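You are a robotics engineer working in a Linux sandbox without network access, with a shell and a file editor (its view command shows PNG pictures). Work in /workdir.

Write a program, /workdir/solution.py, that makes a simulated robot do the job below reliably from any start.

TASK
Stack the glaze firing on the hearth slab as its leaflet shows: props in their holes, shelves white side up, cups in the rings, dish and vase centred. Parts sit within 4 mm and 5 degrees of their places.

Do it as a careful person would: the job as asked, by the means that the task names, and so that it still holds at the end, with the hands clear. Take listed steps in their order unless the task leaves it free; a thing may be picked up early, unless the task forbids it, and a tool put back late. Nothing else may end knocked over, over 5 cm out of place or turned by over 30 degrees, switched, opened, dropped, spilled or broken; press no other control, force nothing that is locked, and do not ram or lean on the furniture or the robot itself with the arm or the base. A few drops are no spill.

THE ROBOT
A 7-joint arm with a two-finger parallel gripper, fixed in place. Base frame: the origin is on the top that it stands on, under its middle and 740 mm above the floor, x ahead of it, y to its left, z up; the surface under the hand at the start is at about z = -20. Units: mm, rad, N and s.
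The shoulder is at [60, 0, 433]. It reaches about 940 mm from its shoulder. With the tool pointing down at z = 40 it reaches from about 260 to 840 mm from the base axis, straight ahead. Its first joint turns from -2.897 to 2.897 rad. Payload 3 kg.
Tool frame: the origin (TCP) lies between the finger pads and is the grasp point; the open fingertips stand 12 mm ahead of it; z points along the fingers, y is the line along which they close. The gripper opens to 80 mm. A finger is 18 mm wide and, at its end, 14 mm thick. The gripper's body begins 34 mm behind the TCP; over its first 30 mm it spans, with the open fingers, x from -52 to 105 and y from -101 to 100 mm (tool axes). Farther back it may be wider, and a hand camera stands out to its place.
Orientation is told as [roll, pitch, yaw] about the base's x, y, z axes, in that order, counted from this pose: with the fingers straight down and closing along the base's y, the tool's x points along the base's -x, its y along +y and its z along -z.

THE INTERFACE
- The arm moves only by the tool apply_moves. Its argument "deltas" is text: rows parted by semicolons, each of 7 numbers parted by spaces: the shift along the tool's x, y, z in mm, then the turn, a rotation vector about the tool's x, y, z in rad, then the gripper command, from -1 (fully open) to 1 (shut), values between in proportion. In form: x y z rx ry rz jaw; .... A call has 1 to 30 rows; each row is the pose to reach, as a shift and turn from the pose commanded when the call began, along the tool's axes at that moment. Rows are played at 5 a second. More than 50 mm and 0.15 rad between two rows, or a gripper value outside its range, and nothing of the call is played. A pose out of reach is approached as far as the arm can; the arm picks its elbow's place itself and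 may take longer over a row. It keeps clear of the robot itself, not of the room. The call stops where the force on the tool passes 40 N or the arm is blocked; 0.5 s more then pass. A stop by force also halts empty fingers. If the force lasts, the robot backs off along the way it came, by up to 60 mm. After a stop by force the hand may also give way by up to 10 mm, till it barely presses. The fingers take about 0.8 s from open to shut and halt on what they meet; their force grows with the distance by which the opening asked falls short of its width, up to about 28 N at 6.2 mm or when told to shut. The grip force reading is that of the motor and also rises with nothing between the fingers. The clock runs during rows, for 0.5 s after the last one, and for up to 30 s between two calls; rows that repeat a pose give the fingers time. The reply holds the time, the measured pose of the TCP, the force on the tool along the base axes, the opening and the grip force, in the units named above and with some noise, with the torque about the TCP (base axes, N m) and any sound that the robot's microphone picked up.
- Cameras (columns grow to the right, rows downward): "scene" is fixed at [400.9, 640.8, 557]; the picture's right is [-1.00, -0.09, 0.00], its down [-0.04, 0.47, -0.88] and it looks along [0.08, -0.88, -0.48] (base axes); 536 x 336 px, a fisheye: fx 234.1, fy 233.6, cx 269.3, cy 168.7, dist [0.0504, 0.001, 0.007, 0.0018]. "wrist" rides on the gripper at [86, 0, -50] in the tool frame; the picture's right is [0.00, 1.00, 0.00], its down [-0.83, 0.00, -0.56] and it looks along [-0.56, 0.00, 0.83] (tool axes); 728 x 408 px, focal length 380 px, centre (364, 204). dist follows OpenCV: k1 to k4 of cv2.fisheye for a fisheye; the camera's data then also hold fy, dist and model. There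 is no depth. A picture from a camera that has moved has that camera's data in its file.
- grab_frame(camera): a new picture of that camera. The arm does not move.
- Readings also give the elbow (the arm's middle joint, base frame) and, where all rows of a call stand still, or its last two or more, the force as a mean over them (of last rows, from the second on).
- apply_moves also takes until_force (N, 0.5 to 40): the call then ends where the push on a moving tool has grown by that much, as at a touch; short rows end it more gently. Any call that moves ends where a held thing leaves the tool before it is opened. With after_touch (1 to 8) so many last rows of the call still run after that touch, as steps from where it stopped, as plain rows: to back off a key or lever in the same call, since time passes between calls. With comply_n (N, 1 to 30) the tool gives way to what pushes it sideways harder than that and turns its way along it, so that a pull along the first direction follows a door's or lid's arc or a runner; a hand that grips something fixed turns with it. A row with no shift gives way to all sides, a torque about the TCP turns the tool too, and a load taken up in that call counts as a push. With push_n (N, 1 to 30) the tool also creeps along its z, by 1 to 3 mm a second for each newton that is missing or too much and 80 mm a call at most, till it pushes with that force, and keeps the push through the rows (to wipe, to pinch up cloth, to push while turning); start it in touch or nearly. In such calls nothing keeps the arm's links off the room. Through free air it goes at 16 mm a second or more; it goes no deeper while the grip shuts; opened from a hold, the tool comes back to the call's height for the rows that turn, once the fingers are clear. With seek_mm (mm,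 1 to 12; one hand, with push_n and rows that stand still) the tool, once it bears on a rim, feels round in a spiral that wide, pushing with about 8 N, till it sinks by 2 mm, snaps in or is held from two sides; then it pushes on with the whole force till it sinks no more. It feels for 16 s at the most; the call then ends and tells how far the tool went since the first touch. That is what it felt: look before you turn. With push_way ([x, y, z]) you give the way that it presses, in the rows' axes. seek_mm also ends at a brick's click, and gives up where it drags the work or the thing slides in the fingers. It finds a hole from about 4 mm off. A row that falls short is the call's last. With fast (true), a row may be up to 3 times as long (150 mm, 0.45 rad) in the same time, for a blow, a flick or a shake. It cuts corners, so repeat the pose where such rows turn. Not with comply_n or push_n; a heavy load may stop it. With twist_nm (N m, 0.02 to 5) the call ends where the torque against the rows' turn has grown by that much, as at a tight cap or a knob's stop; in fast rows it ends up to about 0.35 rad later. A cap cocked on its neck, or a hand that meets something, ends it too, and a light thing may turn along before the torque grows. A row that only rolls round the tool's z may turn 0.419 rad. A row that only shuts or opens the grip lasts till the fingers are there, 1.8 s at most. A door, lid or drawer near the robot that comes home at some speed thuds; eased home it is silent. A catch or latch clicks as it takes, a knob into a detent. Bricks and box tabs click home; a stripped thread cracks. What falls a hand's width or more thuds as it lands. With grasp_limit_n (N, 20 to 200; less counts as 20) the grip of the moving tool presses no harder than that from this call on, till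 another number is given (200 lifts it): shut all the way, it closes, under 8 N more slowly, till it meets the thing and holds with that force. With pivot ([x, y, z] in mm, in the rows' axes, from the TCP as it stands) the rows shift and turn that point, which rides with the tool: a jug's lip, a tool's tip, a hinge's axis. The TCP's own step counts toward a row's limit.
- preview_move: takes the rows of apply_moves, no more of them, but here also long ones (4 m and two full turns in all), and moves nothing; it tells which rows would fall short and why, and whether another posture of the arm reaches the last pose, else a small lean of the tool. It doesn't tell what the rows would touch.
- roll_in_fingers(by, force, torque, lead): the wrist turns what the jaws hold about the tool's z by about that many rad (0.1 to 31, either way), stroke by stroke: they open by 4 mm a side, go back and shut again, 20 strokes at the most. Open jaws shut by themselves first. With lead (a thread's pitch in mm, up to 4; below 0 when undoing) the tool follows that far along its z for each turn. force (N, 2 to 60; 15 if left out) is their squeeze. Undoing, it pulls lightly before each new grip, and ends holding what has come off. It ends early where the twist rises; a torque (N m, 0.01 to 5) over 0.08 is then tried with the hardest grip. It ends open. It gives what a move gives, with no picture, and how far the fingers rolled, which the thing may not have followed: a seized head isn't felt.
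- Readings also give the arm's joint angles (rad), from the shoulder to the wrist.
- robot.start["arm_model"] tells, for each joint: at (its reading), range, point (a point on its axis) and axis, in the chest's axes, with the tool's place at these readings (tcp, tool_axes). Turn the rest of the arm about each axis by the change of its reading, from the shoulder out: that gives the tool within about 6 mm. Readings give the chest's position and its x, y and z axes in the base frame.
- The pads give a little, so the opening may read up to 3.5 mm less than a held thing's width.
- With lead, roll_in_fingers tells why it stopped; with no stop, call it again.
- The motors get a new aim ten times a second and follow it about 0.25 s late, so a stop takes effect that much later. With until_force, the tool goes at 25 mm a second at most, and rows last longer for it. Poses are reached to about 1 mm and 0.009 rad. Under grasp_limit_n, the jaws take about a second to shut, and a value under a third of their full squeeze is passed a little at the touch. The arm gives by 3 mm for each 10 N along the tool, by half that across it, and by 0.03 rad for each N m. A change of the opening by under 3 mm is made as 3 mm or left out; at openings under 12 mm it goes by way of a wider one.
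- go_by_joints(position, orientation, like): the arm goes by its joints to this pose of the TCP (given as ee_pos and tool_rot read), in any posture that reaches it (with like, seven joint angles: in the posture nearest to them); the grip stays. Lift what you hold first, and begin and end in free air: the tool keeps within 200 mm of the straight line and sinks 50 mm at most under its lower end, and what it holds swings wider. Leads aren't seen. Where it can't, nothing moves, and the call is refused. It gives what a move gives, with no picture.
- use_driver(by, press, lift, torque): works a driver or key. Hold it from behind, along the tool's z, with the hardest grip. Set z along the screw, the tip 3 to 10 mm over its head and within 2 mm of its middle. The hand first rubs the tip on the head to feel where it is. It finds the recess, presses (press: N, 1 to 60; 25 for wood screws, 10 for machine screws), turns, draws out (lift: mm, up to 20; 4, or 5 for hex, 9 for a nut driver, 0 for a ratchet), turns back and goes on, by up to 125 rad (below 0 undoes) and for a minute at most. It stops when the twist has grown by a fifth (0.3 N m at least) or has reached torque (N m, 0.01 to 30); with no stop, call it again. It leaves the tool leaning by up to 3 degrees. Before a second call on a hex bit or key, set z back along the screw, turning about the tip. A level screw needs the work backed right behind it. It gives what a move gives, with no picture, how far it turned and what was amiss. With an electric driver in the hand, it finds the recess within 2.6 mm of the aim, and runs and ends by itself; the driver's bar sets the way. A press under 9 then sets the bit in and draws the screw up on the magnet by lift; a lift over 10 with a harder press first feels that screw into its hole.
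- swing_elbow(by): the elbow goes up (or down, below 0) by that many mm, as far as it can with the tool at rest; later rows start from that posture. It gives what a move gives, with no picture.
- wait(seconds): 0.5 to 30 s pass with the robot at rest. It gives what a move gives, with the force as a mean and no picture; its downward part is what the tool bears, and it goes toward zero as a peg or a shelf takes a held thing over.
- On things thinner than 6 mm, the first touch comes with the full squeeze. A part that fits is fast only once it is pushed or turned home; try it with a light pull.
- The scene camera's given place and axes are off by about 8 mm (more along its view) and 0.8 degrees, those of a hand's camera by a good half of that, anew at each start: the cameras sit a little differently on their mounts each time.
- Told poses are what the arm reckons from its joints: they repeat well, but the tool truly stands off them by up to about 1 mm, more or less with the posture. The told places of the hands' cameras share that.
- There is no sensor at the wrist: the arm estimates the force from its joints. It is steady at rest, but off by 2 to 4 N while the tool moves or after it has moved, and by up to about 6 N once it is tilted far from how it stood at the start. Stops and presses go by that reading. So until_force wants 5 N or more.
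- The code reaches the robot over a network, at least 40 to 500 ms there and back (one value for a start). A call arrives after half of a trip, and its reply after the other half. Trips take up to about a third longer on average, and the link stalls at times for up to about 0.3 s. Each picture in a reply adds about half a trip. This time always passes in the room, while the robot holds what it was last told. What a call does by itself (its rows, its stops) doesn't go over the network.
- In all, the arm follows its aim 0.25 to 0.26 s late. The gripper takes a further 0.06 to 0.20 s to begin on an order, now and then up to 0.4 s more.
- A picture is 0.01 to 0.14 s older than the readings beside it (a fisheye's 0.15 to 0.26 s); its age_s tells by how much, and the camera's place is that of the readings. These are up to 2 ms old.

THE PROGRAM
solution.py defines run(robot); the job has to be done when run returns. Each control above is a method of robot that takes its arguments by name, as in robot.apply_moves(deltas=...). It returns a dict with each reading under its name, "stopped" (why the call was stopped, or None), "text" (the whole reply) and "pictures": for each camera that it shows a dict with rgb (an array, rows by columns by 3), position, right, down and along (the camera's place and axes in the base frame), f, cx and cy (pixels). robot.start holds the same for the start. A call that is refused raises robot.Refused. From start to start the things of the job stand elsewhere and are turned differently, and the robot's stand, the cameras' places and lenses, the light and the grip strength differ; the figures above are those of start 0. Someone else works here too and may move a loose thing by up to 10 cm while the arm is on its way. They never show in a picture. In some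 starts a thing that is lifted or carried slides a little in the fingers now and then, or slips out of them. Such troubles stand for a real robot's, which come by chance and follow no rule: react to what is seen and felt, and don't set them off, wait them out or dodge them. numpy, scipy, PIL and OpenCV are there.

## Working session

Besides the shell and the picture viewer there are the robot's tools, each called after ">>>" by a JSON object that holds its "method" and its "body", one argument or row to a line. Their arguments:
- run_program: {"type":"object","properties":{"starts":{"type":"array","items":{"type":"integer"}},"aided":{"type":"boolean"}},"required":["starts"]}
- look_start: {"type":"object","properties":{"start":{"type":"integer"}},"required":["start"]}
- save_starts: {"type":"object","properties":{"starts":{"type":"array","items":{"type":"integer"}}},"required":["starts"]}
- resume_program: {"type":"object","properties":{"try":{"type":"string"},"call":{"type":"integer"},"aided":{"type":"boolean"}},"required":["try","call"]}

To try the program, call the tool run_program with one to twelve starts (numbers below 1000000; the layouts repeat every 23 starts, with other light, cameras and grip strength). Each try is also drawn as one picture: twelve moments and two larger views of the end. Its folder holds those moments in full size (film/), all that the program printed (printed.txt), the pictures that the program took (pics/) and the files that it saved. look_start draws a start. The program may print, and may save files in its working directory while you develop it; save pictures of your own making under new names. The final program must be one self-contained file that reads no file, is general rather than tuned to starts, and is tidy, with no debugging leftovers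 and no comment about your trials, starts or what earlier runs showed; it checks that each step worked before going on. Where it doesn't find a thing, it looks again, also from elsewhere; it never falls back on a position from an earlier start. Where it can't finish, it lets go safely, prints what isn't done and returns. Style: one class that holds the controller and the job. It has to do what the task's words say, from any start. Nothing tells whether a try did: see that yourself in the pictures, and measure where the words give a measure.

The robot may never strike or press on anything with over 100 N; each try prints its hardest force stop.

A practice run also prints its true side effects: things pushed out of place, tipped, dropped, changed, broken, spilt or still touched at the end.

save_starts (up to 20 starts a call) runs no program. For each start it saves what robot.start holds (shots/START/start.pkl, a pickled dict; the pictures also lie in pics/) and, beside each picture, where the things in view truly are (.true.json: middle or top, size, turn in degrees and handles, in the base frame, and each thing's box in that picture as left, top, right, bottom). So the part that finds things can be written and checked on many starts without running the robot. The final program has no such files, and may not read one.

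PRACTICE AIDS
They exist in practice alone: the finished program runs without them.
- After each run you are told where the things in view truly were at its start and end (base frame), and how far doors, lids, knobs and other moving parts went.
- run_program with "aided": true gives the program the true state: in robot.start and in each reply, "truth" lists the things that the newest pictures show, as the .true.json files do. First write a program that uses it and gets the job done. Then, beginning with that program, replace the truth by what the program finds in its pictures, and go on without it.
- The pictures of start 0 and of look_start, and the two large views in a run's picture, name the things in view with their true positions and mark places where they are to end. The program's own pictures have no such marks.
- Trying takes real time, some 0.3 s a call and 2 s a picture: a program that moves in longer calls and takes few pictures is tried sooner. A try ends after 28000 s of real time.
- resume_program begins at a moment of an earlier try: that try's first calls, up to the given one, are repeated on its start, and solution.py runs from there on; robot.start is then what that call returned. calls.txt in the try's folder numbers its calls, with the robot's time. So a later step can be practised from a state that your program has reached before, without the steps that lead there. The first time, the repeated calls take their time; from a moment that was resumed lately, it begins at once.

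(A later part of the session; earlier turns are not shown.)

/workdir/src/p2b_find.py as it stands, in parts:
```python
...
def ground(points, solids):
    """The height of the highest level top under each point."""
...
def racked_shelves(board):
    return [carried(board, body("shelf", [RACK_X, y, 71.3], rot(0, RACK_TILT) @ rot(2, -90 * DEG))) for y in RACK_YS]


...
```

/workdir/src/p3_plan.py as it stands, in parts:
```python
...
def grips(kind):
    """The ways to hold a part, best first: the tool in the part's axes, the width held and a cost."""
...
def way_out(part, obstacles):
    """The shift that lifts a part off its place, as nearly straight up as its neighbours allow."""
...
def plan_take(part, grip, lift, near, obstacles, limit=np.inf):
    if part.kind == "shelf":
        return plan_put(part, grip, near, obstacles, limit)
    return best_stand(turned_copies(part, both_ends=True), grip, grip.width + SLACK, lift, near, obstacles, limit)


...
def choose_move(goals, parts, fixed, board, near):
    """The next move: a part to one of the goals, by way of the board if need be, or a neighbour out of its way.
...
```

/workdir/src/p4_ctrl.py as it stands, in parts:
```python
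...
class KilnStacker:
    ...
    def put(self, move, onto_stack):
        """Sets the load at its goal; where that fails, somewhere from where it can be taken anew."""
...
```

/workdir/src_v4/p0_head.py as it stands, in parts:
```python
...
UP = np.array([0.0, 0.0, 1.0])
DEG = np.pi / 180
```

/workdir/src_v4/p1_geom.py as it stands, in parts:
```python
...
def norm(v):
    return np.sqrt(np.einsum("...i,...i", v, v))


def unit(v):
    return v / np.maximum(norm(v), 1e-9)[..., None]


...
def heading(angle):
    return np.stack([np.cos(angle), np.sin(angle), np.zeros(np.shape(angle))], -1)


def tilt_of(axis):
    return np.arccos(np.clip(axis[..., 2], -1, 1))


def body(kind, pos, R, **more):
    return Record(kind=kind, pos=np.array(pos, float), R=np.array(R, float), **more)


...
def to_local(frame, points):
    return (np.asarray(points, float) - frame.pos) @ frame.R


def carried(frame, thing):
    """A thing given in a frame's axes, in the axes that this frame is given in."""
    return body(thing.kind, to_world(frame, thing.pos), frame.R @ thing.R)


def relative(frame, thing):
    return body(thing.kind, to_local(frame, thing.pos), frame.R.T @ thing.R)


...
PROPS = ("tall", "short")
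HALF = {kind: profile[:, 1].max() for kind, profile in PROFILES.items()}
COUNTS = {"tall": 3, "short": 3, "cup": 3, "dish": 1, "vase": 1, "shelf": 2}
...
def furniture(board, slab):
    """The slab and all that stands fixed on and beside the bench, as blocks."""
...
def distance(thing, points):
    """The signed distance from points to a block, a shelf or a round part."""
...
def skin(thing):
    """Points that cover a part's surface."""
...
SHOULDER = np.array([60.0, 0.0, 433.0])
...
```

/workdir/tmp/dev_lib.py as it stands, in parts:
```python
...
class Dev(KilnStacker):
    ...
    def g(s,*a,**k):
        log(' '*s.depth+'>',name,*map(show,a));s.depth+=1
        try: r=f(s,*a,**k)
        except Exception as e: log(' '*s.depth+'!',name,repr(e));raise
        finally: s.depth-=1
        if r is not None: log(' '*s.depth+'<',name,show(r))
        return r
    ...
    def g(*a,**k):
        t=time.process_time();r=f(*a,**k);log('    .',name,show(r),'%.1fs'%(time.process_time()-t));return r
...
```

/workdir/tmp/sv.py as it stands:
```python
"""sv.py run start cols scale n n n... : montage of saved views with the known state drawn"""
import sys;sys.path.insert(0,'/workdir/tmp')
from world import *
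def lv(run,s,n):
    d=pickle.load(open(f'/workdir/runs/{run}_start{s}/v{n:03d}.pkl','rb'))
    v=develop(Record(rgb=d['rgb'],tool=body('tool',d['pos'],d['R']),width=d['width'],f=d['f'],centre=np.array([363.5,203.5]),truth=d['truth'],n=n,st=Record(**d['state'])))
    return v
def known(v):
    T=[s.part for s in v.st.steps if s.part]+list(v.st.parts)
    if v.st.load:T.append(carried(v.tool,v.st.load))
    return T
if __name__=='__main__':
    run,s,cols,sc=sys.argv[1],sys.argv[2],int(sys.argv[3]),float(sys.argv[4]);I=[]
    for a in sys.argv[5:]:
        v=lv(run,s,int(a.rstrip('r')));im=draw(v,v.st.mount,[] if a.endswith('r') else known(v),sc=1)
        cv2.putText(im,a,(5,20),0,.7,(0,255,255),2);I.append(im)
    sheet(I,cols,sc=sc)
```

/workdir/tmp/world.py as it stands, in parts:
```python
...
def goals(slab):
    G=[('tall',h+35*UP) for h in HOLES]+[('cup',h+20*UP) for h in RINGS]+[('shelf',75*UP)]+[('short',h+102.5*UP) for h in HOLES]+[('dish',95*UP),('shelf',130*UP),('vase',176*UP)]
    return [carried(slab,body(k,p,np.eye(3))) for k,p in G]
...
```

>>> {"method": "run_program", "body": {
  "starts": [48,61,62,63,64,65,66,67,68,70,76,79],
  "aided": true
}}

```text
start 48: the program ran to its end; ended at 940 s after 459 calls; force stops 0; side effects: none; picture: runs/020_start48/film.png
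truly, at the start (base frame, mm): tall kiln prop middle [627.0, 516.0, -5.0], turned -46.0 degrees; tall kiln prop middle [434.0, 425.0, 26.0], turned 29.0 degrees; tall kiln prop middle [581.0, 407.0, 31.0], turned 39.0 degrees; glazed sake cup middle [750.0, 201.0, 12.0], turned 52.0 degrees; glazed sake cup middle [813.0, 123.0, 12.0], turned 102.0 degrees; glazed sake cup middle [864.0, 175.0, 12.0], turned 20.0 degrees; kiln shelf middle [372.0, 422.0, 71.0], turned 141.0 degrees; short kiln prop middle [492.0, 660.0, -7.0], turned -45.0 degrees; short kiln prop middle [506.0, 342.0, 19.0], turned 158.0 degrees; short kiln prop middle [408.0, 469.0, 19.0], turned -176.0 degrees; glazed salt dish middle [655.0, 29.0, 7.0], turned -117.0 degrees; kiln shelf middle [312.0, 362.0, 71.0], turned 141.0 degrees; glazed posy vase middle [834.0, 4.0, 33.0], turned -109.0 degrees; leaflet middle [252.0, 209.0, 113.0], turned 135.0 degrees; shipping label middle [151.0, 601.0, 55.0], turned 135.0 degrees; label feeder middle [125.0, 574.0, 18.0], turned 135.0 degrees
truly, at the end (base frame, mm): tall kiln prop middle [591.0, 315.0, 52.0], turned 33.0 degrees; glazed sake cup middle [564.0, 266.0, 37.0], turned -143.0 degrees; glazed sake cup middle [640.0, 287.0, 37.0], turned -5.0 degrees; kiln shelf middle [608.0, 255.0, 147.0], turned 135.0 degrees; short kiln prop middle [564.0, 208.0, 120.0], turned -79.0 degrees; short kiln prop middle [671.0, 237.0, 120.0], turned 144.0 degrees; short kiln prop middle [593.0, 316.0, 120.0], turned 159.0 degrees; kiln shelf middle [609.0, 253.0, 92.0], turned -105.0 degrees; glazed posy vase middle [608.0, 254.0, 193.0], turned -84.0 degrees; hearth slab middle [605.0, 251.0, 5.0], turned 135.0 degrees; kiln board middle [608.0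, 254.0, 1.0], turned 135.0 degrees
The firing is stacked.
t 939.4 calls 459 cpu 463

start 61: the program ran to its end; ended at 905 s after 534 calls; force stops 0; side effects: none; picture: runs/020_start61/film.png
truly, at the start (base frame, mm): tall kiln prop middle [639.0, 353.0, 31.0], turned -43.0 degrees; tall kiln prop middle [478.0, 399.0, 31.0], turned -142.0 degrees; tall kiln prop middle [286.0, 621.0, -5.0], turned -139.0 degrees; glazed sake cup middle [791.0, 3.0, 12.0], turned -143.0 degrees; glazed sake cup middle [634.0, -4.0, 12.0], turned 27.0 degrees; glazed sake cup middle [820.0, 261.0, 0.0], turned -40.0 degrees; kiln shelf middle [302.0, 422.0, 71.0], turned 141.0 degrees; short kiln prop middle [534.0, 435.0, 19.0], turned 44.0 degrees; short kiln prop middle [400.0, 299.0, 19.0], turned 149.0 degrees; short kiln prop middle [343.0, 659.0, -5.0], turned 38.0 degrees; glazed salt dish middle [793.0, 126.0, 7.0], turned 72.0 degrees; kiln shelf middle [242.0, 362.0, 71.0], turned 141.0 degrees; glazed posy vase middle [680.0, 159.0, 33.0], turned -143.0 degrees; leaflet middle [181.0, 209.0, 113.0], turned 135.0 degrees; hearth slab middle [534.0, 251.0, 5.0], turned 135.0 degrees; kiln board middle [537.0, 254.0, 1.0], turned 135.0 degrees
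truly, at the end (base frame, mm): tall kiln prop middle [521.0, 316.0, 52.0], turned -157.0 degrees; tall kiln prop middle [493.0, 210.0, 52.0], turned 150.0 degrees; glazed sake cup middle [571.0, 287.0, 37.0], turned -128.0 degrees; glazed sake cup middle [495.0, 266.0, 37.0], turned -77.0 degrees; kiln shelf middle [538.0, 256.0, 147.0], turned 135.0 degrees; short kiln prop middle [600.0, 238.0, 120.0], turned 30.0 degrees; short kiln prop middle [522.0, 316.0, 120.0], turned 175.0 degrees; short kiln prop middle [493.0, 209.0, 120.0], turned 148.0 degrees; kiln shelf middle [538.0, 254.0, 92.0], turned -105.0 degrees; glazed posy vase middle [538.0, 254.0, 193.0], turned -128.0 degrees; hearth slab middle [534.0, 251.0, 5.0], turned 135.0 degrees; kiln board middle [537.0, 254.0, 1.0], turned 135.0 degrees
Looking again: the tall prop slipped out of the fingers.
Looking again: the tall prop slipped out of the fingers.
The firing is stacked.
t 905.0 calls 534 cpu 326

start 62: the program ran to its end; ended at 753 s after 426 calls; force stops 0; side effects: none; picture: runs/020_start62/film.png
truly, at the start (base frame, mm): tall kiln prop middle [443.0, 346.0, 31.0], turned -9.0 degrees; tall kiln prop middle [577.0, 651.0, -7.0], turned -45.0 degrees; tall kiln prop middle [465.0, 475.0, 31.0], turned -49.0 degrees; glazed sake cup middle [815.0, 319.0, 12.0], turned 12.0 degrees; glazed sake cup middle [817.0, 122.0, 12.0], turned 105.0 degrees; glazed sake cup middle [801.0, 32.0, 12.0], turned 78.0 degrees; kiln shelf middle [372.0, 493.0, 71.0], turned 141.0 degrees; short kiln prop middle [425.0, 528.0, 19.0], turned 66.0 degrees; short kiln prop middle [513.0, 429.0, 19.0], turned -128.0 degrees; short kiln prop middle [542.0, 472.0, 19.0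], turned 109.0 degrees; glazed salt dish middle [692.0, 183.0, 7.0], turned -108.0 degrees; kiln shelf middle [312.0, 433.0, 71.0], turned 141.0 degrees; glazed posy vase middle [697.0, 68.0, 33.0], turned -27.0 degrees; leaflet middle [252.0, 280.0, 113.0], turned 135.0 degrees; shipping label middle [151.0, 672.0, 55.0], turned 135.0 degrees; label feeder middle [124.0, 645.0, 18.0], turned 135.0 degrees
truly, at the end (base frame, mm): tall kiln prop middle [591.0, 387.0, 52.0], turned -64.0 degrees; kiln shelf middle [608.0, 326.0, 147.0], turned 135.0 degrees; short kiln prop middle [592.0, 387.0, 120.0], turned 41.0 degrees; short kiln prop middle [563.0, 280.0, 120.0], turned -133.0 degrees; short kiln prop middle [671.0, 309.0, 120.0], turned 94.0 degrees; kiln shelf middle [608.0, 326.0, 92.0], turned 135.0 degrees; glazed posy vase middle [609.0, 325.0, 193.0], turned -2.0 degrees; hearth slab middle [605.0, 322.0, 5.0], turned 135.0 degrees; kiln board middle [608.0, 325.0, 1.0], turned 135.0 degrees
The firing is stacked.
t 753.0 calls 426 cpu 174

start 63: the program ran to its end; ended at 925 s after 468 calls; force stops 0; side effects: none; picture: runs/020_start63/film.png
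truly, at the start (base frame, mm): tall kiln prop middle [622.0, 531.0, -7.0], turned -49.0 degrees; tall kiln prop middle [384.0, 291.0, 31.0], turned 140.0 degrees; tall kiln prop middle [397.0, 480.0, 31.0], turned 89.0 degrees; glazed sake cup middle [653.0, 146.0, 12.0], turned -140.0 degrees; glazed sake cup middle [851.0, 181.0, 12.0], turned -105.0 degrees; glazed sake cup middle [826.0, 89.0, 12.0], turned -31.0 degrees; kiln shelf middle [302.0, 493.0, 71.0], turned 141.0 degrees; short kiln prop middle [706.0, 278.0, 19.0], turned 63.0 degrees; short kiln prop middle [596.0, 487.0, 19.0], turned 3.0 degrees; short kiln prop middle [300.0, 707.0, -7.0], turned 44.0 degrees; glazed salt dish middle [651.0, 433.0, 7.0], turned -104.0 degrees; kiln shelf middle [242.0, 432.0, 71.0], turned 141.0 degrees; glazed posy vase middle [659.0, 11.0, 33.0], turned -53.0 degrees; leaflet middle [181.0, 280.0, 113.0], turned 135.0 degrees; shipping label middle [81.0, 672.0, 55.0], turned 135.0 degrees; label feeder middle [54.0, 645.0, 18.0], turned 135.0 degrees
truly, at the end (base frame, mm): tall kiln prop middle [493.0, 279.0, 52.0], turned -134.0 degrees; tall kiln prop middle [599.0, 309.0, 52.0], turned 145.0 degrees; glazed sake cup middle [550.0, 280.0, 37.0], turned -140.0 degrees; kiln shelf middle [537.0, 325.0, 147.0], turned 135.0 degrees; short kiln prop middle [600.0, 308.0, 120.0], turned 69.0 degrees; short kiln prop middle [492.0, 279.0, 120.0], turned -77.0 degrees; kiln shelf middle [538.0, 324.0, 92.0], turned -104.0 degrees; glazed posy vase middle [537.0, 324.0, 193.0], turned -18.0 degrees; hearth slab middle [534.0, 322.0, 5.0], turned 135.0 degrees; kiln board middle [537.0, 325.0, 1.0], turned 135.0 degrees
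The firing is stacked.
t 923.6 calls 468 cpu 493

start 64: the program ran to its end; ended at 751 s after 451 calls; force stops 0; side effects: none; picture: runs/020_start64/film.png
truly, at the start (base frame, mm): tall kiln prop middle [698.0, 315.0, 31.0], turned -32.0 degrees; tall kiln prop middle [354.0, 243.0, 31.0], turned 170.0 degrees; tall kiln prop middle [268.0, 626.0, -7.0], turned -132.0 degrees; glazed sake cup middle [904.0, 78.0, 12.0], turned 22.0 degrees; glazed sake cup middle [832.0, -11.0, 12.0], turned 155.0 degrees; glazed sake cup middle [771.0, -74.0, 12.0], turned 81.0 degrees; kiln shelf middle [302.0, 422.0, 71.0], turned 141.0 degrees; short kiln prop middle [279.0, 535.0, 19.0], turned 175.0 degrees; short kiln prop middle [520.0, 428.0, 19.0], turned -88.0 degrees; short kiln prop middle [449.0, 623.0, -7.0], turned -44.0 degrees; glazed salt dish middle [742.0, 30.0, 7.0], turned -80.0 degrees; kiln shelf middle [242.0, 362.0, 71.0], turned 141.0 degrees; glazed posy vase middle [774.0, 239.0, 33.0], turned 91.0 degrees; shipping label middle [81.0, 601.0, 55.0], turned 135.0 degrees; label feeder middle [54.0, 574.0, 18.0], turned 135.0 degrees; fern stamp middle [196.0, 653.0, -8.0], turned 131.0 degrees
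truly, at the end (base frame, mm): tall kiln prop middle [522.0, 316.0, 52.0], turned 165.0 degrees; glazed sake cup middle [570.0, 286.0, 37.0], turned -108.0 degrees; glazed sake cup middle [492.0, 266.0, 37.0], turned -160.0 degrees; kiln shelf middle [538.0, 254.0, 147.0], turned 135.0 degrees; short kiln prop middle [522.0, 315.0, 120.0], turned 141.0 degrees; short kiln prop middle [601.0, 236.0, 120.0], turned -114.0 degrees; short kiln prop middle [493.0, 207.0, 120.0], turned -166.0 degrees; kiln shelf middle [538.0, 253.0, 92.0], turned -105.0 degrees; glazed posy vase middle [537.0, 254.0, 193.0], turned 96.0 degrees; hearth slab middle [534.0, 251.0, 5.0], turned 135.0 degrees; kiln board middle [537.0, 254.0, 1.0], turned 135.0 degrees
The firing is stacked.
t 750.7 calls 451 cpu 209

start 65: the program ran to its end; ended at 973 s after 453 calls; force stops 0; side effects: none; picture: runs/020_start65/film.png
truly, at the start (base frame, mm): tall kiln prop middle [400.0, 240.0, 31.0], turned 24.0 degrees; tall kiln prop middle [539.0, 532.0, 31.0], turned -27.0 degrees; tall kiln prop middle [275.0, 606.0, 31.0], turned 137.0 degrees; glazed sake cup middle [805.0, 64.0, 12.0], turned 84.0 degrees; glazed sake cup middle [746.0, 148.0, 12.0], turned -77.0 degrees; glazed sake cup middle [829.0, 330.0, 0.0], turned -40.0 degrees; kiln shelf middle [302.0, 493.0, 71.0], turned 141.0 degrees; short kiln prop middle [431.0, 414.0, 19.0], turned 106.0 degrees; short kiln prop middle [566.0, 487.0, 19.0], turned -6.0 degrees; short kiln prop middle [361.0, 735.0, 0.0], turned 85.0 degrees; glazed salt dish middle [689.0, 7.0, 7.0], turned -10.0 degrees; kiln shelf middle [242.0, 432.0, 71.0], turned 141.0 degrees; glazed posy vase middle [904.0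, 175.0, 33.0], turned 88.0 degrees; leaflet middle [477.0, -49.0, 113.0], turned 132.0 degrees; hearth slab middle [534.0, 322.0, 5.0], turned 135.0 degrees; kiln board middle [537.0, 325.0, 1.0], turned 135.0 degrees
truly, at the end (base frame, mm): tall kiln prop middle [521.0, 388.0, 52.0], turned 101.0 degrees; kiln shelf middle [536.0, 326.0, 147.0], turned 135.0 degrees; short kiln prop middle [599.0, 308.0, 120.0], turned -20.0 degrees; short kiln prop middle [492.0, 280.0, 120.0], turned 163.0 degrees; kiln shelf middle [537.0, 325.0, 92.0], turned -105.0 degrees; glazed posy vase middle [538.0, 326.0, 193.0], turned -148.0 degrees; hearth slab middle [534.0, 322.0, 5.0], turned 135.0 degrees; kiln board middle [537.0, 325.0, 1.0], turned 135.0 degrees
The firing is stacked.
t 971.9 calls 453 cpu 271

start 66: the program ran to its end; ended at 858 s after 476 calls; force stops 0; side effects: none; picture: runs/020_start66/film.png
truly, at the start (base frame, mm): tall kiln prop middle [532.0, 520.0, 31.0], turned 30.0 degrees; tall kiln prop middle [311.0, 568.0, 31.0], turned 22.0 degrees; tall kiln prop middle [286.0, 401.0, 31.0], turned 142.0 degrees; glazed sake cup middle [662.0, 491.0, 0.0], turned -55.0 degrees; glazed sake cup middle [666.0, 278.0, 12.0], turned 0.0 degrees; glazed sake cup middle [768.0, 136.0, 12.0], turned 18.0 degrees; kiln shelf middle [231.0, 563.0, 71.0], turned 141.0 degrees; short kiln prop middle [488.0, 581.0, 5.0], turned 41.0 degrees; short kiln prop middle [431.0, 545.0, 19.0], turned -167.0 degrees; short kiln prop middle [431.0, 696.0, -7.0], turned 135.0 degrees; glazed salt dish middle [617.0, 65.0, 7.0], turned 129.0 degrees; kiln shelf middle [171.0, 503.0, 71.0], turned 141.0 degrees; glazed posy vase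 middle [524.0, 139.0, 33.0], turned 54.0 degrees; leaflet middle [422.0, 40.0, 113.0], turned 135.0 degrees; hearth slab middle [463.0, 392.0, 5.0], turned 135.0 degrees; kiln board middle [467.0, 396.0, 1.0], turned 135.0 degrees
truly, at the end (base frame, mm): kiln shelf middle [469.0, 395.0, 147.0], turned -105.0 degrees; short kiln prop middle [423.0, 350.0, 120.0], turned 3.0 degrees; short kiln prop middle [531.0, 378.0, 120.0], turned 22.0 degrees; kiln shelf middle [468.0, 395.0, 92.0], turned -105.0 degrees; glazed posy vase middle [468.0, 395.0, 193.0], turned 88.0 degrees; hearth slab middle [463.0, 392.0, 5.0], turned 135.0 degrees; kiln board middle [467.0, 396.0, 1.0], turned 135.0 degrees
The firing is stacked.
t 857.9 calls 476 cpu 289

start 67: the program ran to its end; ended at 759 s after 468 calls; force stops 0; side effects: none; picture: runs/020_start67/film.png
truly, at the start (base frame, mm): tall kiln prop middle [515.0, 506.0, 31.0], turned -75.0 degrees; tall kiln prop middle [651.0, 436.0, 31.0], turned 17.0 degrees; tall kiln prop middle [402.0, 424.0, 5.0], turned 137.0 degrees; glazed sake cup middle [671.0, 128.0, 12.0], turned 135.0 degrees; glazed sake cup middle [696.0, 47.0, 12.0], turned 118.0 degrees; glazed sake cup middle [762.0, 144.0, 12.0], turned 136.0 degrees; kiln shelf middle [302.0, 493.0, 71.0], turned 141.0 degrees; short kiln prop middle [563.0, 586.0, -7.0], turned -44.0 degrees; short kiln prop middle [467.0, 679.0, -7.0], turned 131.0 degrees; short kiln prop middle [287.0, 634.0, 19.0], turned -13.0 degrees; glazed salt dish middle [729.0, 376.0, 3.0], turned -87.0 degrees; kiln shelf middle [242.0, 433.0, 71.0], turned 141.0 degrees; glazed posy vase middle [892.0, 190.0, 33.0], turned 166.0 degrees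; leaflet middle [181.0, 280.0, 113.0], turned 135.0 degrees; kiln board middle [537.0, 325.0, 1.0], turned 135.0 degrees; hearth slab middle [534.0, 322.0, 5.0], turned 135.0 degrees
truly, at the end (base frame, mm): tall kiln prop middle [521.0, 387.0, 52.0], turned -80.0 degrees; tall kiln prop middle [492.0, 279.0, 52.0], turned -162.0 degrees; glazed sake cup middle [493.0, 338.0, 37.0], turned -171.0 degrees; kiln shelf middle [537.0, 325.0, 147.0], turned 135.0 degrees; short kiln prop middle [493.0, 280.0, 120.0], turned -101.0 degrees; short kiln prop middle [600.0, 309.0, 120.0], turned 24.0 degrees; short kiln prop middle [521.0, 386.0, 120.0], turned -47.0 degrees; kiln shelf middle [538.0, 324.0, 92.0], turned -105.0 degrees; glazed posy vase middle [537.0, 325.0, 193.0], turned -172.0 degrees; hearth slab middle [534.0, 322.0, 5.0], turned 135.0 degrees; kiln board middle [537.0, 325.0, 1.0], turned 135.0 degrees
The firing is stacked.
t 759.1 calls 468 cpu 205

start 68: the program ran to its end; ended at 964 s after 474 calls; force stops 0; side effects: none; picture: runs/020_start68/film.png
truly, at the start (base frame, mm): tall kiln prop middle [401.0, 252.0, 31.0], turned 29.0 degrees; tall kiln prop middle [277.0, 634.0, -7.0], turned 44.0 degrees; tall kiln prop middle [350.0, 508.0, 26.0], turned 29.0 degrees; glazed sake cup middle [672.0, 377.0, 12.0], turned 136.0 degrees; glazed sake cup middle [781.0, 97.0, 12.0], turned -165.0 degrees; glazed sake cup middle [814.0, 248.0, 12.0], turned -30.0 degrees; kiln shelf middle [337.0, 457.0, 71.0], turned 141.0 degrees; short kiln prop middle [587.0, 537.0, -5.0], turned -46.0 degrees; short kiln prop middle [486.0, 405.0, 19.0], turned 102.0 degrees; short kiln prop middle [372.0, 701.0,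 -7.0], turned -142.0 degrees; glazed salt dish middle [730.0, 206.0, 7.0], turned 111.0 degrees; kiln shelf middle [277.0, 397.0, 71.0], turned 141.0 degrees; glazed posy vase middle [783.0, -55.0, 33.0], turned -26.0 degrees; leaflet middle [515.0, -91.0, 113.0], turned 136.0 degrees; hearth slab middle [569.0, 286.0, 5.0], turned 135.0 degrees; kiln board middle [573.0, 290.0, 1.0], turned 135.0 degrees
truly, at the end (base frame, mm): tall kiln prop middle [556.0, 352.0, 52.0], turned 14.0 degrees; kiln shelf middle [573.0, 292.0, 147.0], turned 135.0 degrees; short kiln prop middle [528.0, 246.0, 120.0], turned -117.0 degrees; short kiln prop middle [558.0, 353.0, 120.0], turned 97.0 degrees; short kiln prop middle [635.0, 274.0, 120.0], turned 70.0 degrees; kiln shelf middle [573.0, 290.0, 92.0], turned -105.0 degrees; glazed posy vase middle [573.0, 290.0, 193.0], turned 8.0 degrees; hearth slab middle [569.0, 286.0, 5.0], turned 135.0 degrees; kiln board middle [573.0, 290.0, 1.0], turned 135.0 degrees
The firing is stacked.
t 963.0 calls 474 cpu 520

start 70: the program ran to its end; ended at 760 s after 473 calls; force stops 0; side effects: none; picture: runs/020_start70/film.png
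truly, at the start (base frame, mm): tall kiln prop middle [585.0, 456.0, 31.0], turned 10.0 degrees; tall kiln prop middle [524.0, 500.0, 31.0], turned -94.0 degrees; tall kiln prop middle [271.0, 693.0, -7.0], turned 45.0 degrees; glazed sake cup middle [846.0, 73.0, 12.0], turned -66.0 degrees; glazed sake cup middle [764.0, 106.0, 12.0], turned -155.0 degrees; glazed sake cup middle [810.0, -26.0, 0.0], turned 45.0 degrees; kiln shelf middle [302.0, 493.0, 71.0], turned 141.0 degrees; short kiln prop middle [627.0, 413.0, 19.0], turned 148.0 degrees; short kiln prop middle [340.0, 728.0, -5.0], turned 44.0 degrees; short kiln prop middle [454.0, 698.0, -7.0], turned 135.0 degrees; glazed salt dish middle [817.0, 204.0, 7.0], turned -108.0 degrees; kiln shelf middle [242.0, 432.0, 71.0], turned 141.0 degrees; glazed posy vase middle [615.0, 80.0, 33.0], turned 95.0 degrees; leaflet middle [494.0, -31.0, 113.0], turned 136.0 degrees; badge bowl middle [672.0, -403.0, 131.0], turned 45.0 degrees; hearth slab middle [534.0, 322.0, 5.0], turned 135.0 degrees
truly, at the end (base frame, mm): tall kiln prop middle [521.0, 386.0, 52.0], turned -99.0 degrees; kiln shelf middle [538.0, 326.0, 147.0], turned 135.0 degrees; short kiln prop middle [522.0, 386.0, 120.0], turned 163.0 degrees; short kiln prop middle [601.0, 307.0, 120.0], turned -123.0 degrees; short kiln prop middle [493.0, 279.0, 120.0], turned 8.0 degrees; kiln shelf middle [538.0, 324.0, 92.0], turned -105.0 degrees; glazed posy vase middle [538.0, 324.0, 193.0], turned 130.0 degrees; hearth slab middle [534.0, 322.0, 5.0], turned 135.0 degrees; kiln board middle [537.0, 325.0, 1.0], turned 135.0 degrees
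truly, parts that move: bag sealer arm turns from 0 (shut) to 20 (open) degrees: -0 at the start, -0 to -0 on the way, -0 at the end
The firing is stacked.
t 759.7 calls 473 cpu 261

start 76: the program ran to its end; ended at 691 s after 431 calls; force stops 0; side effects: none; picture: runs/020_start76/film.png
truly, at the start (base frame, mm): tall kiln prop middle [645.0, 399.0, 31.0], turned -125.0 degrees; tall kiln prop middle [618.0, 468.0, 31.0], turned 9.0 degrees; tall kiln prop middle [546.0, 613.0, -7.0], turned -43.0 degrees; glazed sake cup middle [861.0, 205.0, 12.0], turned -41.0 degrees; glazed sake cup middle [767.0, 97.0, 12.0], turned -41.0 degrees; glazed sake cup middle [709.0, 369.0, 12.0], turned 117.0 degrees; kiln shelf middle [337.0, 457.0, 71.0], turned 141.0 degrees; short kiln prop middle [745.0, 324.0, 19.0], turned -14.0 degrees; short kiln prop middle [358.0, 698.0, -7.0], turned -131.0 degrees; short kiln prop middle [373.0, 494.0, 18.0], turned 128.0 degrees; glazed salt dish middle [603.0, 78.0, 7.0], turned 26.0 degrees; kiln shelf middle [277.0, 397.0, 71.0], turned 141.0 degrees; glazed posy vase middle [843.0, 10.0, 33.0], turned 171.0 degrees; leaflet middle [515.0, -81.0, 113.0], turned 138.0 degrees; hearth slab middle [569.0, 286.0, 5.0], turned 135.0 degrees; kiln board middle [573.0, 290.0, 1.0], turned 135.0 degrees
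truly, at the end (base frame, mm): tall kiln prop middle [557.0, 351.0, 52.0], turned 5.0 degrees; tall kiln prop middle [529.0, 245.0, 52.0], turned -16.0 degrees; glazed sake cup middle [530.0, 301.0, 37.0], turned 141.0 degrees; kiln shelf middle [573.0, 290.0, 147.0], turned 135.0 degrees; short kiln prop middle [557.0, 351.0, 120.0], turned 1.0 degrees; short kiln prop middle [635.0, 272.0, 120.0], turned -20.0 degrees; short kiln prop middle [528.0, 245.0, 120.0], turned 24.0 degrees; kiln shelf middle [573.0, 290.0, 92.0], turned -105.0 degrees; glazed posy vase middle [573.0, 291.0, 193.0], turned -164.0 degrees; hearth slab middle [569.0, 286.0, 5.0], turned 135.0 degrees; kiln board middle [573.0, 290.0, 1.0], turned 135.0 degrees
The firing is stacked.
t 690.8 calls 431 cpu 171

start 79: the program ran to its end; ended at 745 s after 466 calls; force stops 0; side effects: none; picture: runs/020_start79/film.png
truly, at the start (base frame, mm): tall kiln prop middle [553.0, 379.0, 19.0], turned 110.0 degrees; tall kiln prop middle [626.0, 449.0, 31.0], turned 167.0 degrees; tall kiln prop middle [515.0, 656.0, -7.0], turned -43.0 degrees; glazed sake cup middle [742.0, -3.0, 12.0], turned 57.0 degrees; glazed sake cup middle [787.0, 53.0, 12.0], turned -101.0 degrees; glazed sake cup middle [903.0, 101.0, 12.0], turned -168.0 degrees; kiln shelf middle [372.0, 422.0, 71.0], turned 141.0 degrees; short kiln prop middle [694.0, 368.0, 19.0], turned -98.0 degrees; short kiln prop middle [557.0, 594.0, -7.0], turned 136.0 degrees; short kiln prop middle [408.0, 640.0, 1.0], turned 162.0 degrees; glazed salt dish middle [666.0, 25.0, 7.0], turned -63.0 degrees; kiln shelf middle [312.0, 362.0, 71.0], turned 141.0 degrees; glazed posy vase middle [856.0, -38.0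, 33.0], turned 130.0 degrees; hearth slab middle [605.0, 251.0, 5.0], turned 135.0 degrees; kiln board middle [608.0, 255.0, 1.0], turned 135.0 degrees; leaflet middle [252.0, 210.0, 113.0], turned 135.0 degrees
truly, at the end (base frame, mm): tall kiln prop middle [592.0, 317.0, 52.0], turned 163.0 degrees; glazed sake cup middle [563.0, 266.0, 37.0], turned 4.0 degrees; kiln shelf middle [609.0, 255.0, 147.0], turned 135.0 degrees; short kiln prop middle [593.0, 316.0, 120.0], turned -93.0 degrees; short kiln prop middle [564.0, 209.0, 120.0], turned 104.0 degrees; short kiln prop middle [671.0, 238.0, 120.0], turned 176.0 degrees; kiln shelf middle [609.0, 254.0, 92.0], turned -105.0 degrees; glazed posy vase middle [608.0, 255.0, 193.0], turned 166.0 degrees; hearth slab middle [605.0, 251.0, 5.0], turned 135.0 degrees; kiln board middle [608.0, 255.0, 1.0], turned 135.0 degrees
Looking again: the tall prop slipped out of the fingers.
Looking again: the cup is not where it was.
The firing is stacked.
t 744.8 calls 466 cpu 188
```

```bash
cd /workdir; cat tmp/mix1.txt; pgrep -f t55
```

```text
[21, 0, 3] [537. 325.] t5 t1 t1 c1 c1 c1 s5 s4 s0 s0 d1 s2 v1 66s 
[18, 21, 5] [537. 255.] t4 t1 t0 c0 c0 c6 s5 s4 s4 s1 d1 s2 v1 80s 
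[6, 19, 5] [396. 467.] t0 t1 t0 c1 c1 c1 s5 s1 s1 d1 s2 v1 91s  NO PLAN short [([414.0, -164.0, 0.0], 110, 903)]
[9, 14, 12] [537. 325.] t0 t0 (s3) (c6) (c4) c1 c1 c7 s6 s4 s4 s1 d1 s2 v1 381s  NO PLAN tall [([221.0, -198.0, -6.0], 91, 812)]
[1, 0, 19] [537. 325.] t5 t1 t1 (c7) c6 c1 c1 s5 s4 s0 s0 d1 s2 v3 715s 
[17, 19, 12] [537. 325.] t0 t0 t0 (c7) (c4) c1 c1 c7 s6 s2 s1 s0 d1 s2 v1 602s 
[18, 7, 10] [537. 255.] t4 t0 t0 c1 c1 c1 s5 s5 s4 s1 d1 s2 v1 70s 
[18, 2, 6] [537. 255.] (t8) t4 t4 t0 c1 c1 c1 s5 s4 s1 s1 d1 s2 v1 431s 
[20, 4, 11] [467. 396.] t0 t1 (s0) (t8) t4 (c8) c0 c6 c1 s5 s1 s1 s0 d1 s2 v1 337s 
[1, 6, 11] [537. 325.] t4 t0 t1 (c7) c6 c1 c1 s5 s4 s1 s0 d1 s2 v1 180s 
[11, 2, 22] [537. 396.] (t8) t3 t0 (t4) t0 c1 c2 c0 s5 s1 s1 d1 s2 v1 420s  NO PLAN short [([370.0, -205.0, -8.0], 88, 906)]
[17, 22, 2] [537. 325.] (t7) t4 t4 t1 c0 c1 c1 s6 s3 s4 s1 d1 s2 v1 301s 
[21, 6, 16] [537. 325.] t4 t0 t1 c1 c1 c1 s6 s4 s1 s0 d1 s2 v1 63s 
[9, 11, 6] [537. 325.] t0 t0 t0 c1 c1 c1 s5 s1 s0 s0 d1 s2 v1 49s 
[14, 17, 21] [537. 255.] t6 t1 t0 c0 c1 c0 s5 s4 s1 s0 d2 s2 v2 71s 
[9, 0, 16] [537. 325.] (t7) t4 t0 t0 c1 c1 c0 s6 s4 s0 s0 d1 s2 v1 281s 
[12, 20, 10] [537. 255.] t0 t0 t1 c0 c1 c1 s5 s3 s4 s1 d1 s2 v1 59s 
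[8, 1, 10] [467. 396.] t5 t0 t0 c0 c1 c1 s5 s2 s9 d1 s2 v1 267s  NO PLAN short [([323.0, -204.0, -7.0], 88, 858)]
[14, 17, 19] [537. 255.] t5 t1 t0 (c7) c6 c1 c1 s5 s4 s1 s0 d1 s2 v2 131s 
[4, 13, 18] [537. 325.] t4 t3 t0 c1 c1 (c6) c1 s5 s5 s4 s5 d1 s2 v1 72s 
[5, 7, 19] [467. 396.] t4 t0 t0 (c6) c6 c1 c1 s5 s5 s1 d1 s2 v1 126s  NO PLAN short [([440.0, -137.0, -7.0], 90, 842)]
[13, 11, 15] [537. 325.] t0 t0 t0 (c12) (c7) c1 c1 c1 s6 s1 s0 s0 d1 s2 v1 131s 
2491
```

```bash
cd /workdir; pkill -f t55; ls tmp/noplan*; cat > tmp/t56.py <<'EOF'
from world import *
def load(f):
    b,sl,F,done,gs,q=pickle.load(open(f,'rb'));R=lambda d:Record(**d)
    return R(b),R(sl),[R(p) for p in F],[R(p) for p in done],[R(g) for g in gs],q
if __name__=='__main__':
  for f in sorted(glob.glob('/workdir/tmp/noplan*')):
    b,sl,F,done,gs,q=load(f);fx=furniture(b,sl)+done
    for p in F:
        if p.kind!=gs[0].kind: continue
        obs=fx+[o for o in F if o is not p];lift=way_out(p,obs)
        rad=unit(p.pos*[1,1,0]-SHOULDER*[1,1,0])
        print(f[-22:],p.pos.round(),to_local(b,p.pos).round(),'axis',relative(b,p).R[:,2],'vs radial %.0f'%(np.arccos(abs(rad@p.R[:,2]))/DEG),'lift',lift)
        for name,o in(('all',obs),('furn',furniture(b,sl)),('table',furniture(b,sl)[:1])):
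            T=[(g,plan_take(p,g,lift,q,o,30)) for g in grips(p.kind)];T=sorted([(round(g.cost+t.cost,1),round(t.cost,1),round(tilt_of(-g.tool.R[:,2])/DEG),round(tilt_of(-t.tool.R[:,2])/DEG)) for g,t in T if t])
            print('    ',name,len(T),[tuple(map(float,t)) for t in T[:6]])
L=[(s,Record(**b),Record(**sl),[Record(**p) for p in F]) for s,b,sl,F in pickle.load(open('/workdir/tmp/layouts.pkl','rb'))]
if __name__=='__main__':
  print(sorted([(int(norm(p.pos[:2])),p.kind[0],s,int(np.arccos(abs(unit(p.pos*[1,1,0]-SHOULDER*[1,1,0])@p.R[:,2]))/DEG)) for s,b,sl,F in L for p in F if p.kind!='shelf' and abs(p.R[2,2])<.95])[::-1])
  print(sorted([(int(norm(p.pos[:2])),p.kind[0],s) for s,b,sl,F in L for p in F if p.kind!='shelf' and abs(p.R[2,2])>.95])[::-1][:40])
EOF
export OMP_NUM_THREADS=1; time python3 tmp/t56.py
```

```text
tmp/noplan_11_2_22_short.pkl
tmp/noplan_5_7_19_short.pkl
tmp/noplan_6_19_5_short.pkl
tmp/noplan_8_1_10_short.pkl
tmp/noplan_9_14_12_tall.pkl
plan_11_2_22_short.pkl [421. 802.  -8.] [ 370. -205.   -8.] axis [-0.01 -1.    0.03] vs radial 21 lift [ 0.  0. 55.]
     all 0 []
     furn 0 []
     table 0 []
oplan_5_7_19_short.pkl [252. 804.  -7.] [ 440. -137.   -7.] axis [1.   0.07 0.01] vs radial 62 lift [ 0.  0. 55.]
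     all 0 []
     furn 0 []
     table 0 []
oplan_6_19_5_short.pkl [220. 875.   0.] [ 414. -164.    0.] axis [ 0.87 -0.34 -0.35] vs radial 39 lift [ 0.  0. 55.]
     all 0 []
     furn 0 []
     table 0 []
oplan_8_1_10_short.pkl [382. 769.  -7.] [ 323. -204.   -7.] axis [-0.01 -1.    0.03] vs radial 23 lift [ 0.  0. 55.]
     all 0 []
     furn 6 [(3.4, 1.3, 60.0, 32.0), (3.5, 1.7, 60.0, 32.0), (4.8, 2.7, 70.0, 22.0), (5.2, 3.9, 60.0, 32.0), (5.5, 4.3, 60.0, 32.0), (5.8, 3.7, 70.0, 22.0)]
     table 12 [(3.4, 1.3, 60.0, 32.0), (3.5, 1.7, 60.0, 32.0), (3.7, 2.2, 50.0, 42.0), (3.9, 2.0, 50.0, 42.0), (4.6, 3.3, 40.0, 52.0), (4.7, 2.6, 70.0, 22.0)]
oplan_9_14_12_tall.pkl [522. 622.  -6.] [ 221. -198.   -6.] axis [-0.08 -1.   -0.01] vs radial 13 lift [20.43  0.   51.07]
     all 0 []
     furn 72 [(1.9, 0.4, 80.0, 9.0), (1.9, 0.5, 80.0, 9.0), (2.0, 0.5, 80.0, 9.0), (2.0, 0.6, 80.0, 9.0), (2.0, 0.7, 70.0, 19.0), (2.1, 0.7, 70.0, 19.0)]
     table 102 [(1.9, 0.4, 80.0, 9.0), (1.9, 0.4, 80.0, 9.0), (1.9, 0.5, 80.0, 9.0), (2.0, 0.5, 80.0, 9.0), (2.0, 0.5, 80.0, 9.0), (2.0, 0.6, 80.0, 9.0)]
[(891, 'c', 19, 20), (882, 'c', 11, 53), (870, 't', 16, 7), (861, 'c', 15, 23), (854, 't', 5, 20), (848, 's', 13, 19), (834, 't', 10, 9), (832, 's', 1, 16), (826, 'c', 12, 43), (825, 't', 8, 9), (824, 's', 21, 17), (824, 'c', 20, 3), (823, 's', 2, 12), (821, 's', 3, 65), (820, 't', 7, 4), (819, 'd', 21, 55), (818, 's', 20, 17), (818, 's', 19, 49), (817, 't', 17, 1), (815, 's', 10, 4), (815, 'd', 13, 67), (813, 's', 13, 2), (811, 't', 2, 1), (811, 's', 21, 3), (810, 's', 6, 1), (810, 'c', 1, 43), (809, 's', 5, 1), (805, 't', 4, 63), (803, 's', 8, 56), (802, 's', 1, 64), (801, 't', 6, 44), (797, 'd', 8, 61), (796, 's', 22, 5), (795, 's', 22, 61), (795, 's', 3, 7), (791, 't', 12, 16), (787, 't',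 0, 17), (784, 's', 7, 71), (780, 't', 12, 7), (771, 's', 14, 4), (771, 's', 0, 14), (768, 's', 17, 62), (767, 's', 18, 12), (761, 't', 13, 60), (759, 's', 10, 71), (758, 't', 14, 9), (758, 's', 20, 76), (750, 't', 13, 89), (746, 's', 14, 2), (744, 't', 1, 61), (742, 's', 15, 68), (732, 's', 5, 79), (693, 't', 22, 63), (684, 't', 15, 61), (680, 't', 18, 66), (670, 't', 10, 82), (658, 's', 13, 88), (651, 's', 12, 62), (618, 's', 7, 50), (617, 't', 22, 47), (607, 't', 2, 43), (583, 't', 21, 3), (535, 't', 12, 4)]
[(924, 'v', 9), (920, 'v', 19), (911, 'v', 21), (909, 'c', 10), (906, 'c', 18), (896, 'c', 12), (885, 'c', 7), (881, 'c', 2), (875, 'c', 16), (870, 'c', 17), (863, 'c', 5), (856, 'v', 10), (851, 'c', 22), (848, 'c', 1), (843, 'v', 7), (842, 'c', 11), (841, 'd', 1), (841, 'c', 4), (834, 'v', 2), (831, 'c', 17), (830, 'c', 18), (829, 'v', 13), (826, 'c', 16), (824, 'd', 4), (823, 's', 11), (822, 'c', 2), (816, 'c', 12), (812, 's', 7), (808, 'v', 18), (808, 't', 11), (807, 'c', 19), (806, 'd', 0), (806, 'c', 9), (804, 'd', 15), (802, 'c', 16), (798, 'c', 7), (795, 'c', 8), (794, 's', 11), (791, 'c', 15), (789, 'c', 10)]
real	0m11.658s
user	0m10.981s
sys	0m0.253s
```

```bash
cd /workdir; cat > tmp/t57.py <<'EOF'
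from t56 import *
for s,b,sl,F in L:
    D=sorted([(int(norm(p.pos-SHOULDER)),p.kind[0]+('' if abs(p.R[2,2])>.95 else '/%d'%(np.arccos(abs(unit(p.pos*[1,1,0]-SHOULDER*[1,1,0])@p.R[:,2]))/DEG))) for p in F if p.kind!='shelf'])[::-1]
    print(s,to_local(b,[0,0,0]).round()[:2],D[:5])
EOF
python3 tmp/t57.py; sed -n 1,12p tmp/t32.py
```

```text
0 [200. 560.] [(861, 'd'), (858, 's/14'), (857, 't/17'), (814, 'v'), (791, 't')]
1 [150. 610.] [(913, 's/16'), (894, 's/64'), (894, 'c'), (892, 'd'), (866, 'c/43')]
2 [250. 610.] [(924, 'c'), (903, 's/12'), (883, 't/1'), (871, 'v'), (871, 'c')]
3 [150. 610.] [(911, 's/65'), (873, 's/7'), (845, 'd'), (827, 'c'), (819, 't')]
4 [150. 610.] [(889, 'c'), (880, 't/63'), (875, 'd'), (841, 's'), (831, 'v')]
5 [ 50. 610.] [(936, 't/20'), (909, 'c'), (882, 's/1'), (825, 't'), (816, 's/79')]
6 [-50. 610.] [(910, 't/44'), (883, 's/1'), (830, 'c'), (828, 't'), (798, 's')]
7 [200. 610.] [(927, 'c'), (897, 't/4'), (879, 'v'), (877, 's/71'), (863, 's')]
8 [ 50. 610.] [(903, 't/9'), (902, 's/56'), (863, 'd/61'), (848, 'c'), (828, 's')]
9 [150. 610.] [(953, 'v'), (868, 's'), (859, 'c'), (844, 's'), (831, 'c')]
10 [250. 610.] [(948, 'c'), (911, 't/9'), (891, 'v'), (891, 's/4'), (847, 's/71')]
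11 [100. 660.] [(929, 'c/53'), (898, 's'), (894, 'c'), (861, 't'), (860, 's')]
12 [200. 560.] [(936, 'c'), (880, 'c/43'), (877, 't/16'), (866, 'c'), (853, 't/7')]
13 [150. 610.] [(930, 's/19'), (884, 's/2'), (871, 'v'), (869, 'd/67'), (859, 't/60')]
14 [200. 560.] [(847, 's/4'), (842, 'c'), (841, 't/9'), (841, 'c'), (829, 's/2')]
15 [200. 560.] [(913, 'c/23'), (858, 'd'), (843, 'c'), (840, 's/68'), (793, 't/61')]
16 [200. 660.] [(941, 't/7'), (921, 'c'), (874, 'c'), (853, 'c'), (792, 's')]
17 [150. 610.] [(914, 'c'), (889, 't/1'), (879, 'c'), (866, 's/62'), (848, 'd')]
18 [200. 560.] [(945, 'c'), (878, 'c'), (855, 's/12'), (851, 'v'), (828, 'c')]
19 [150. 610.] [(949, 'v'), (941, 'c/20'), (903, 's/49'), (858, 'c'), (820, 't')]
20 [ 50. 610.] [(902, 's/17'), (889, 'c/3'), (838, 's/76'), (834, 'c'), (809, 't')]
21 [150. 610.] [(942, 'v'), (905, 's/17'), (888, 's/3'), (878, 'd/55'), (836, 't')]
22 [200. 610.] [(898, 'c'), (885, 's/61'), (871, 's/5'), (841, 'c'), (833, 'c')]
# replay the recorded inspections through take_stock
import sys,re;sys.path.insert(0,'/workdir/tmp');sys.path.insert(0,'/workdir')
from sv import lv
import time,pickle
exec(open('/workdir/solution.py').read())
np.set_printoptions(precision=2,suppress=True,linewidth=170)
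def mk(st):
    k=KilnStacker.__new__(KilnStacker);k.__dict__.update(vars(st));return k
if __name__=='__main__':
  run=sys.argv[1]
  for s in sys.argv[2:]:
    L=open(f'runs/{run}_start{s}/log.txt').read().split('\n');cnt=0;out=[]
```

```bash
cd /workdir; mkdir -p tmp/np; rm tmp/noplan*; cat > tmp/t58.py <<'EOF'
# synthetic layouts: each part drawn by itself from the real poses, jittered; only the awkward parts are planned
from world import *
q0=np.array([0.6,0.4,0,2.0,0,0.7,0.6])
L=[(s,Record(**b),Record(**sl),[Record(**p) for p in F]) for s,b,sl,F in pickle.load(open('/workdir/tmp/layouts.pkl','rb'))]
POOL={k:[relative(b,p) for s,b,sl,F in L for p in F if p.kind==k] for k in('tall','short','cup','dish','vase')}
def draw_part(rng,k,b,sl):
    fx=furniture(b,sl)
    while True:
        p=POOL[k][rng.integers(len(POOL[k]))];pos,R=p.pos.copy(),p.R
        if k in PROPS and rng.random()<0.5:
            o=POOL['short' if k=='tall' else 'tall'];o=o[rng.integers(len(o))];pos,R=o.pos.copy(),o.R;d=HALF[k]-HALF[o.kind]
            if abs(R[2,2])>.98: pos[2]+=d
            elif abs(R[2,2])>.1: continue
            elif pos[1]<-175: pos[1]-=d
            elif pos[0]>410: pos[0]+=d
        if abs(R[2,2])>.98: pos[:2]+=rng.normal(0,25,2)
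        elif pos[1]<-170: pos[0]+=rng.normal(0,60)
        elif abs(pos[0])>405: pos[1]+=rng.normal(0,30)
        w=carried(b,body(k,pos,R))
        if abs(R[2,2])>.98:
            w=body(k,w.pos,np.eye(3));g=ground(w.pos*[1,1,0]+10*UP+13*heading(np.arange(6)),fx)
            if np.ptp(g)>0 or not -19<g[0]<10: continue
            w.pos[2]=g[0]+HALF[k]
        if min(distance(o,skin(w)).min() for o in fx+racked_shelves(b))>-2.5 and abs(pos[0])<460: return w
def make(seed):
    rng=np.random.default_rng(seed)
    while True:
        _,b,sl,_=L[rng.integers(23)];F=[]
        for k,n in COUNTS.items():
            while k!='shelf' and sum(p.kind==k for p in F)<n:
                w=draw_part(rng,k,b,sl)
                if all(distance(o,skin(w)).min()>(17 if k in PROPS else 20) for o in F): F.append(w)
        if max(norm(p.pos-SHOULDER) for p in F)<947: return b,sl,F+racked_shelves(b)
def pd(b,p): return '%s%s/%d/D%d/%d'%(p.kind,to_local(b,p.pos).round().astype(int).tolist(),tilt_of(p.R[:,2])/DEG,norm(p.pos-SHOULDER),np.arccos(abs(unit(p.pos*[1,1,0]-SHOULDER*[1,1,0])@p.R[:,2]))/DEG)
def solve(seed):
    b,sl,F=make(seed);done=[];t=time.time();costs=[];G=goals(sl);q=q0;notes=[];n=0
    while G:
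        gs=list(itertools.takewhile(lambda g:g.kind==G[0].kind,G));k=gs[0].kind;mine=[p for p in F if p.kind==k]
        if k=='shelf' or all(abs(p.R[2,2])>.98 and norm(p.pos-SHOULDER)<925 for p in mine):
            F=[f for f in F if not any(f is p for p in mine[::-1][:len(gs)])];done+=gs;G=G[len(gs):];continue
        n+=1
        best=choose_move(gs,F,furniture(b,sl)+done,b,q) if n<16 else None
        if not best:
            notes.append('NO PLAN '+' '.join(pd(b,p) for p in mine))
            pickle.dump((vars(b),vars(sl),[vars(p) for p in F],[vars(p) for p in done],[vars(g) for g in gs],q),open('/workdir/tmp/np/%d_%s.pkl'%(seed,k),'wb'))
            done+=gs;G=G[len(gs):];F=[f for f in F if f.kind!=k];continue
        F=[f for f in F if f is not best.part];q=best.put.q
        if any(best.goal is g for g in gs):
            done.append(best.goal);G=[g for g in G if g is not best.goal];costs.append('%s%.0f'%(best.goal.kind[0],best.cost))
        else:
            F.append(best.goal);costs.append('(%s%.0f)'%(best.goal.kind[0],best.cost))
    print(seed,to_local(b,[0,0,0]).round()[:2],*costs,'%.0fs'%(time.time()-t),*notes,flush=True)
if __name__=='__main__':
    for seed in (range(*map(int,sys.argv[1].split(':'))) if ':' in sys.argv[1] else map(int,sys.argv[1:])): solve(seed)
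EOF
export OMP_NUM_THREADS=1; nohup python3 tmp/t58.py 0:60:2 > tmp/syn0.txt 2>&1 &
nohup python3 tmp/t58.py 1:60:2 > tmp/syn1.txt 2>&1 &
sleep 560; cat tmp/syn0.txt tmp/syn1.txt
```

```text
0 [150. 610.] t4 s2 14s
2 [150. 610.] t3 t4 s4 d2 20s NO PLAN tall[448, -184, -6]/89/D934/65
4 [200. 560.] t4 s4 11s
6 [250. 610.] t4 t4 d6 10s
8 [ 50. 610.] (c6) c6 s4 s4 87s NO PLAN short[438, -145, -6]/89/D940/58
10 [150. 610.] t3 (c5) c6 s4 104s
1 [ 50. 610.] s3 4s
3 [200. 560.] t4 (c4) c6 (c5) (c3) s4 s4 219s
5 [200. 560.] t4 10s
7 [150. 610.] (c7) c6 s4 s4 101s NO PLAN short[50, -183, -6]/89/D871/57
```

```bash
cd /workdir; sleep 575; cat tmp/syn0.txt tmp/syn1.txt | grep -c .; grep -h "NO PLAN" tmp/syn0.txt tmp/syn1.txt
```

```text
15
2 [150. 610.] t3 t4 s4 d2 20s NO PLAN tall[448, -184, -6]/89/D934/65
8 [ 50. 610.] (c6) c6 s4 s4 87s NO PLAN short[438, -145, -6]/89/D940/58
16 [200. 560.] t4 t3 s3 s2 d2 32s NO PLAN short[194, 25, 5]/90/D653/4
7 [150. 610.] (c7) c6 s4 s4 101s NO PLAN short[50, -183, -6]/89/D871/57
```

```bash
cd /workdir; sleep 575; cat tmp/syn0.txt tmp/syn1.txt | grep -c .; grep -h "NO PLAN" tmp/syn0.txt tmp/syn1.txt
```

```text
20
2 [150. 610.] t3 t4 s4 d2 20s NO PLAN tall[448, -184, -6]/89/D934/65
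8 [ 50. 610.] (c6) c6 s4 s4 87s NO PLAN short[438, -145, -6]/89/D940/58
16 [200. 560.] t4 t3 s3 s2 d2 32s NO PLAN short[194, 25, 5]/90/D653/4
7 [150. 610.] (c7) c6 s4 s4 101s NO PLAN short[50, -183, -6]/89/D871/57
11 [150. 610.] t4 t0 c1 (c8) (c5) c6 s3 s4 226s NO PLAN tall[350, -219, -6]/88/D932/17
```

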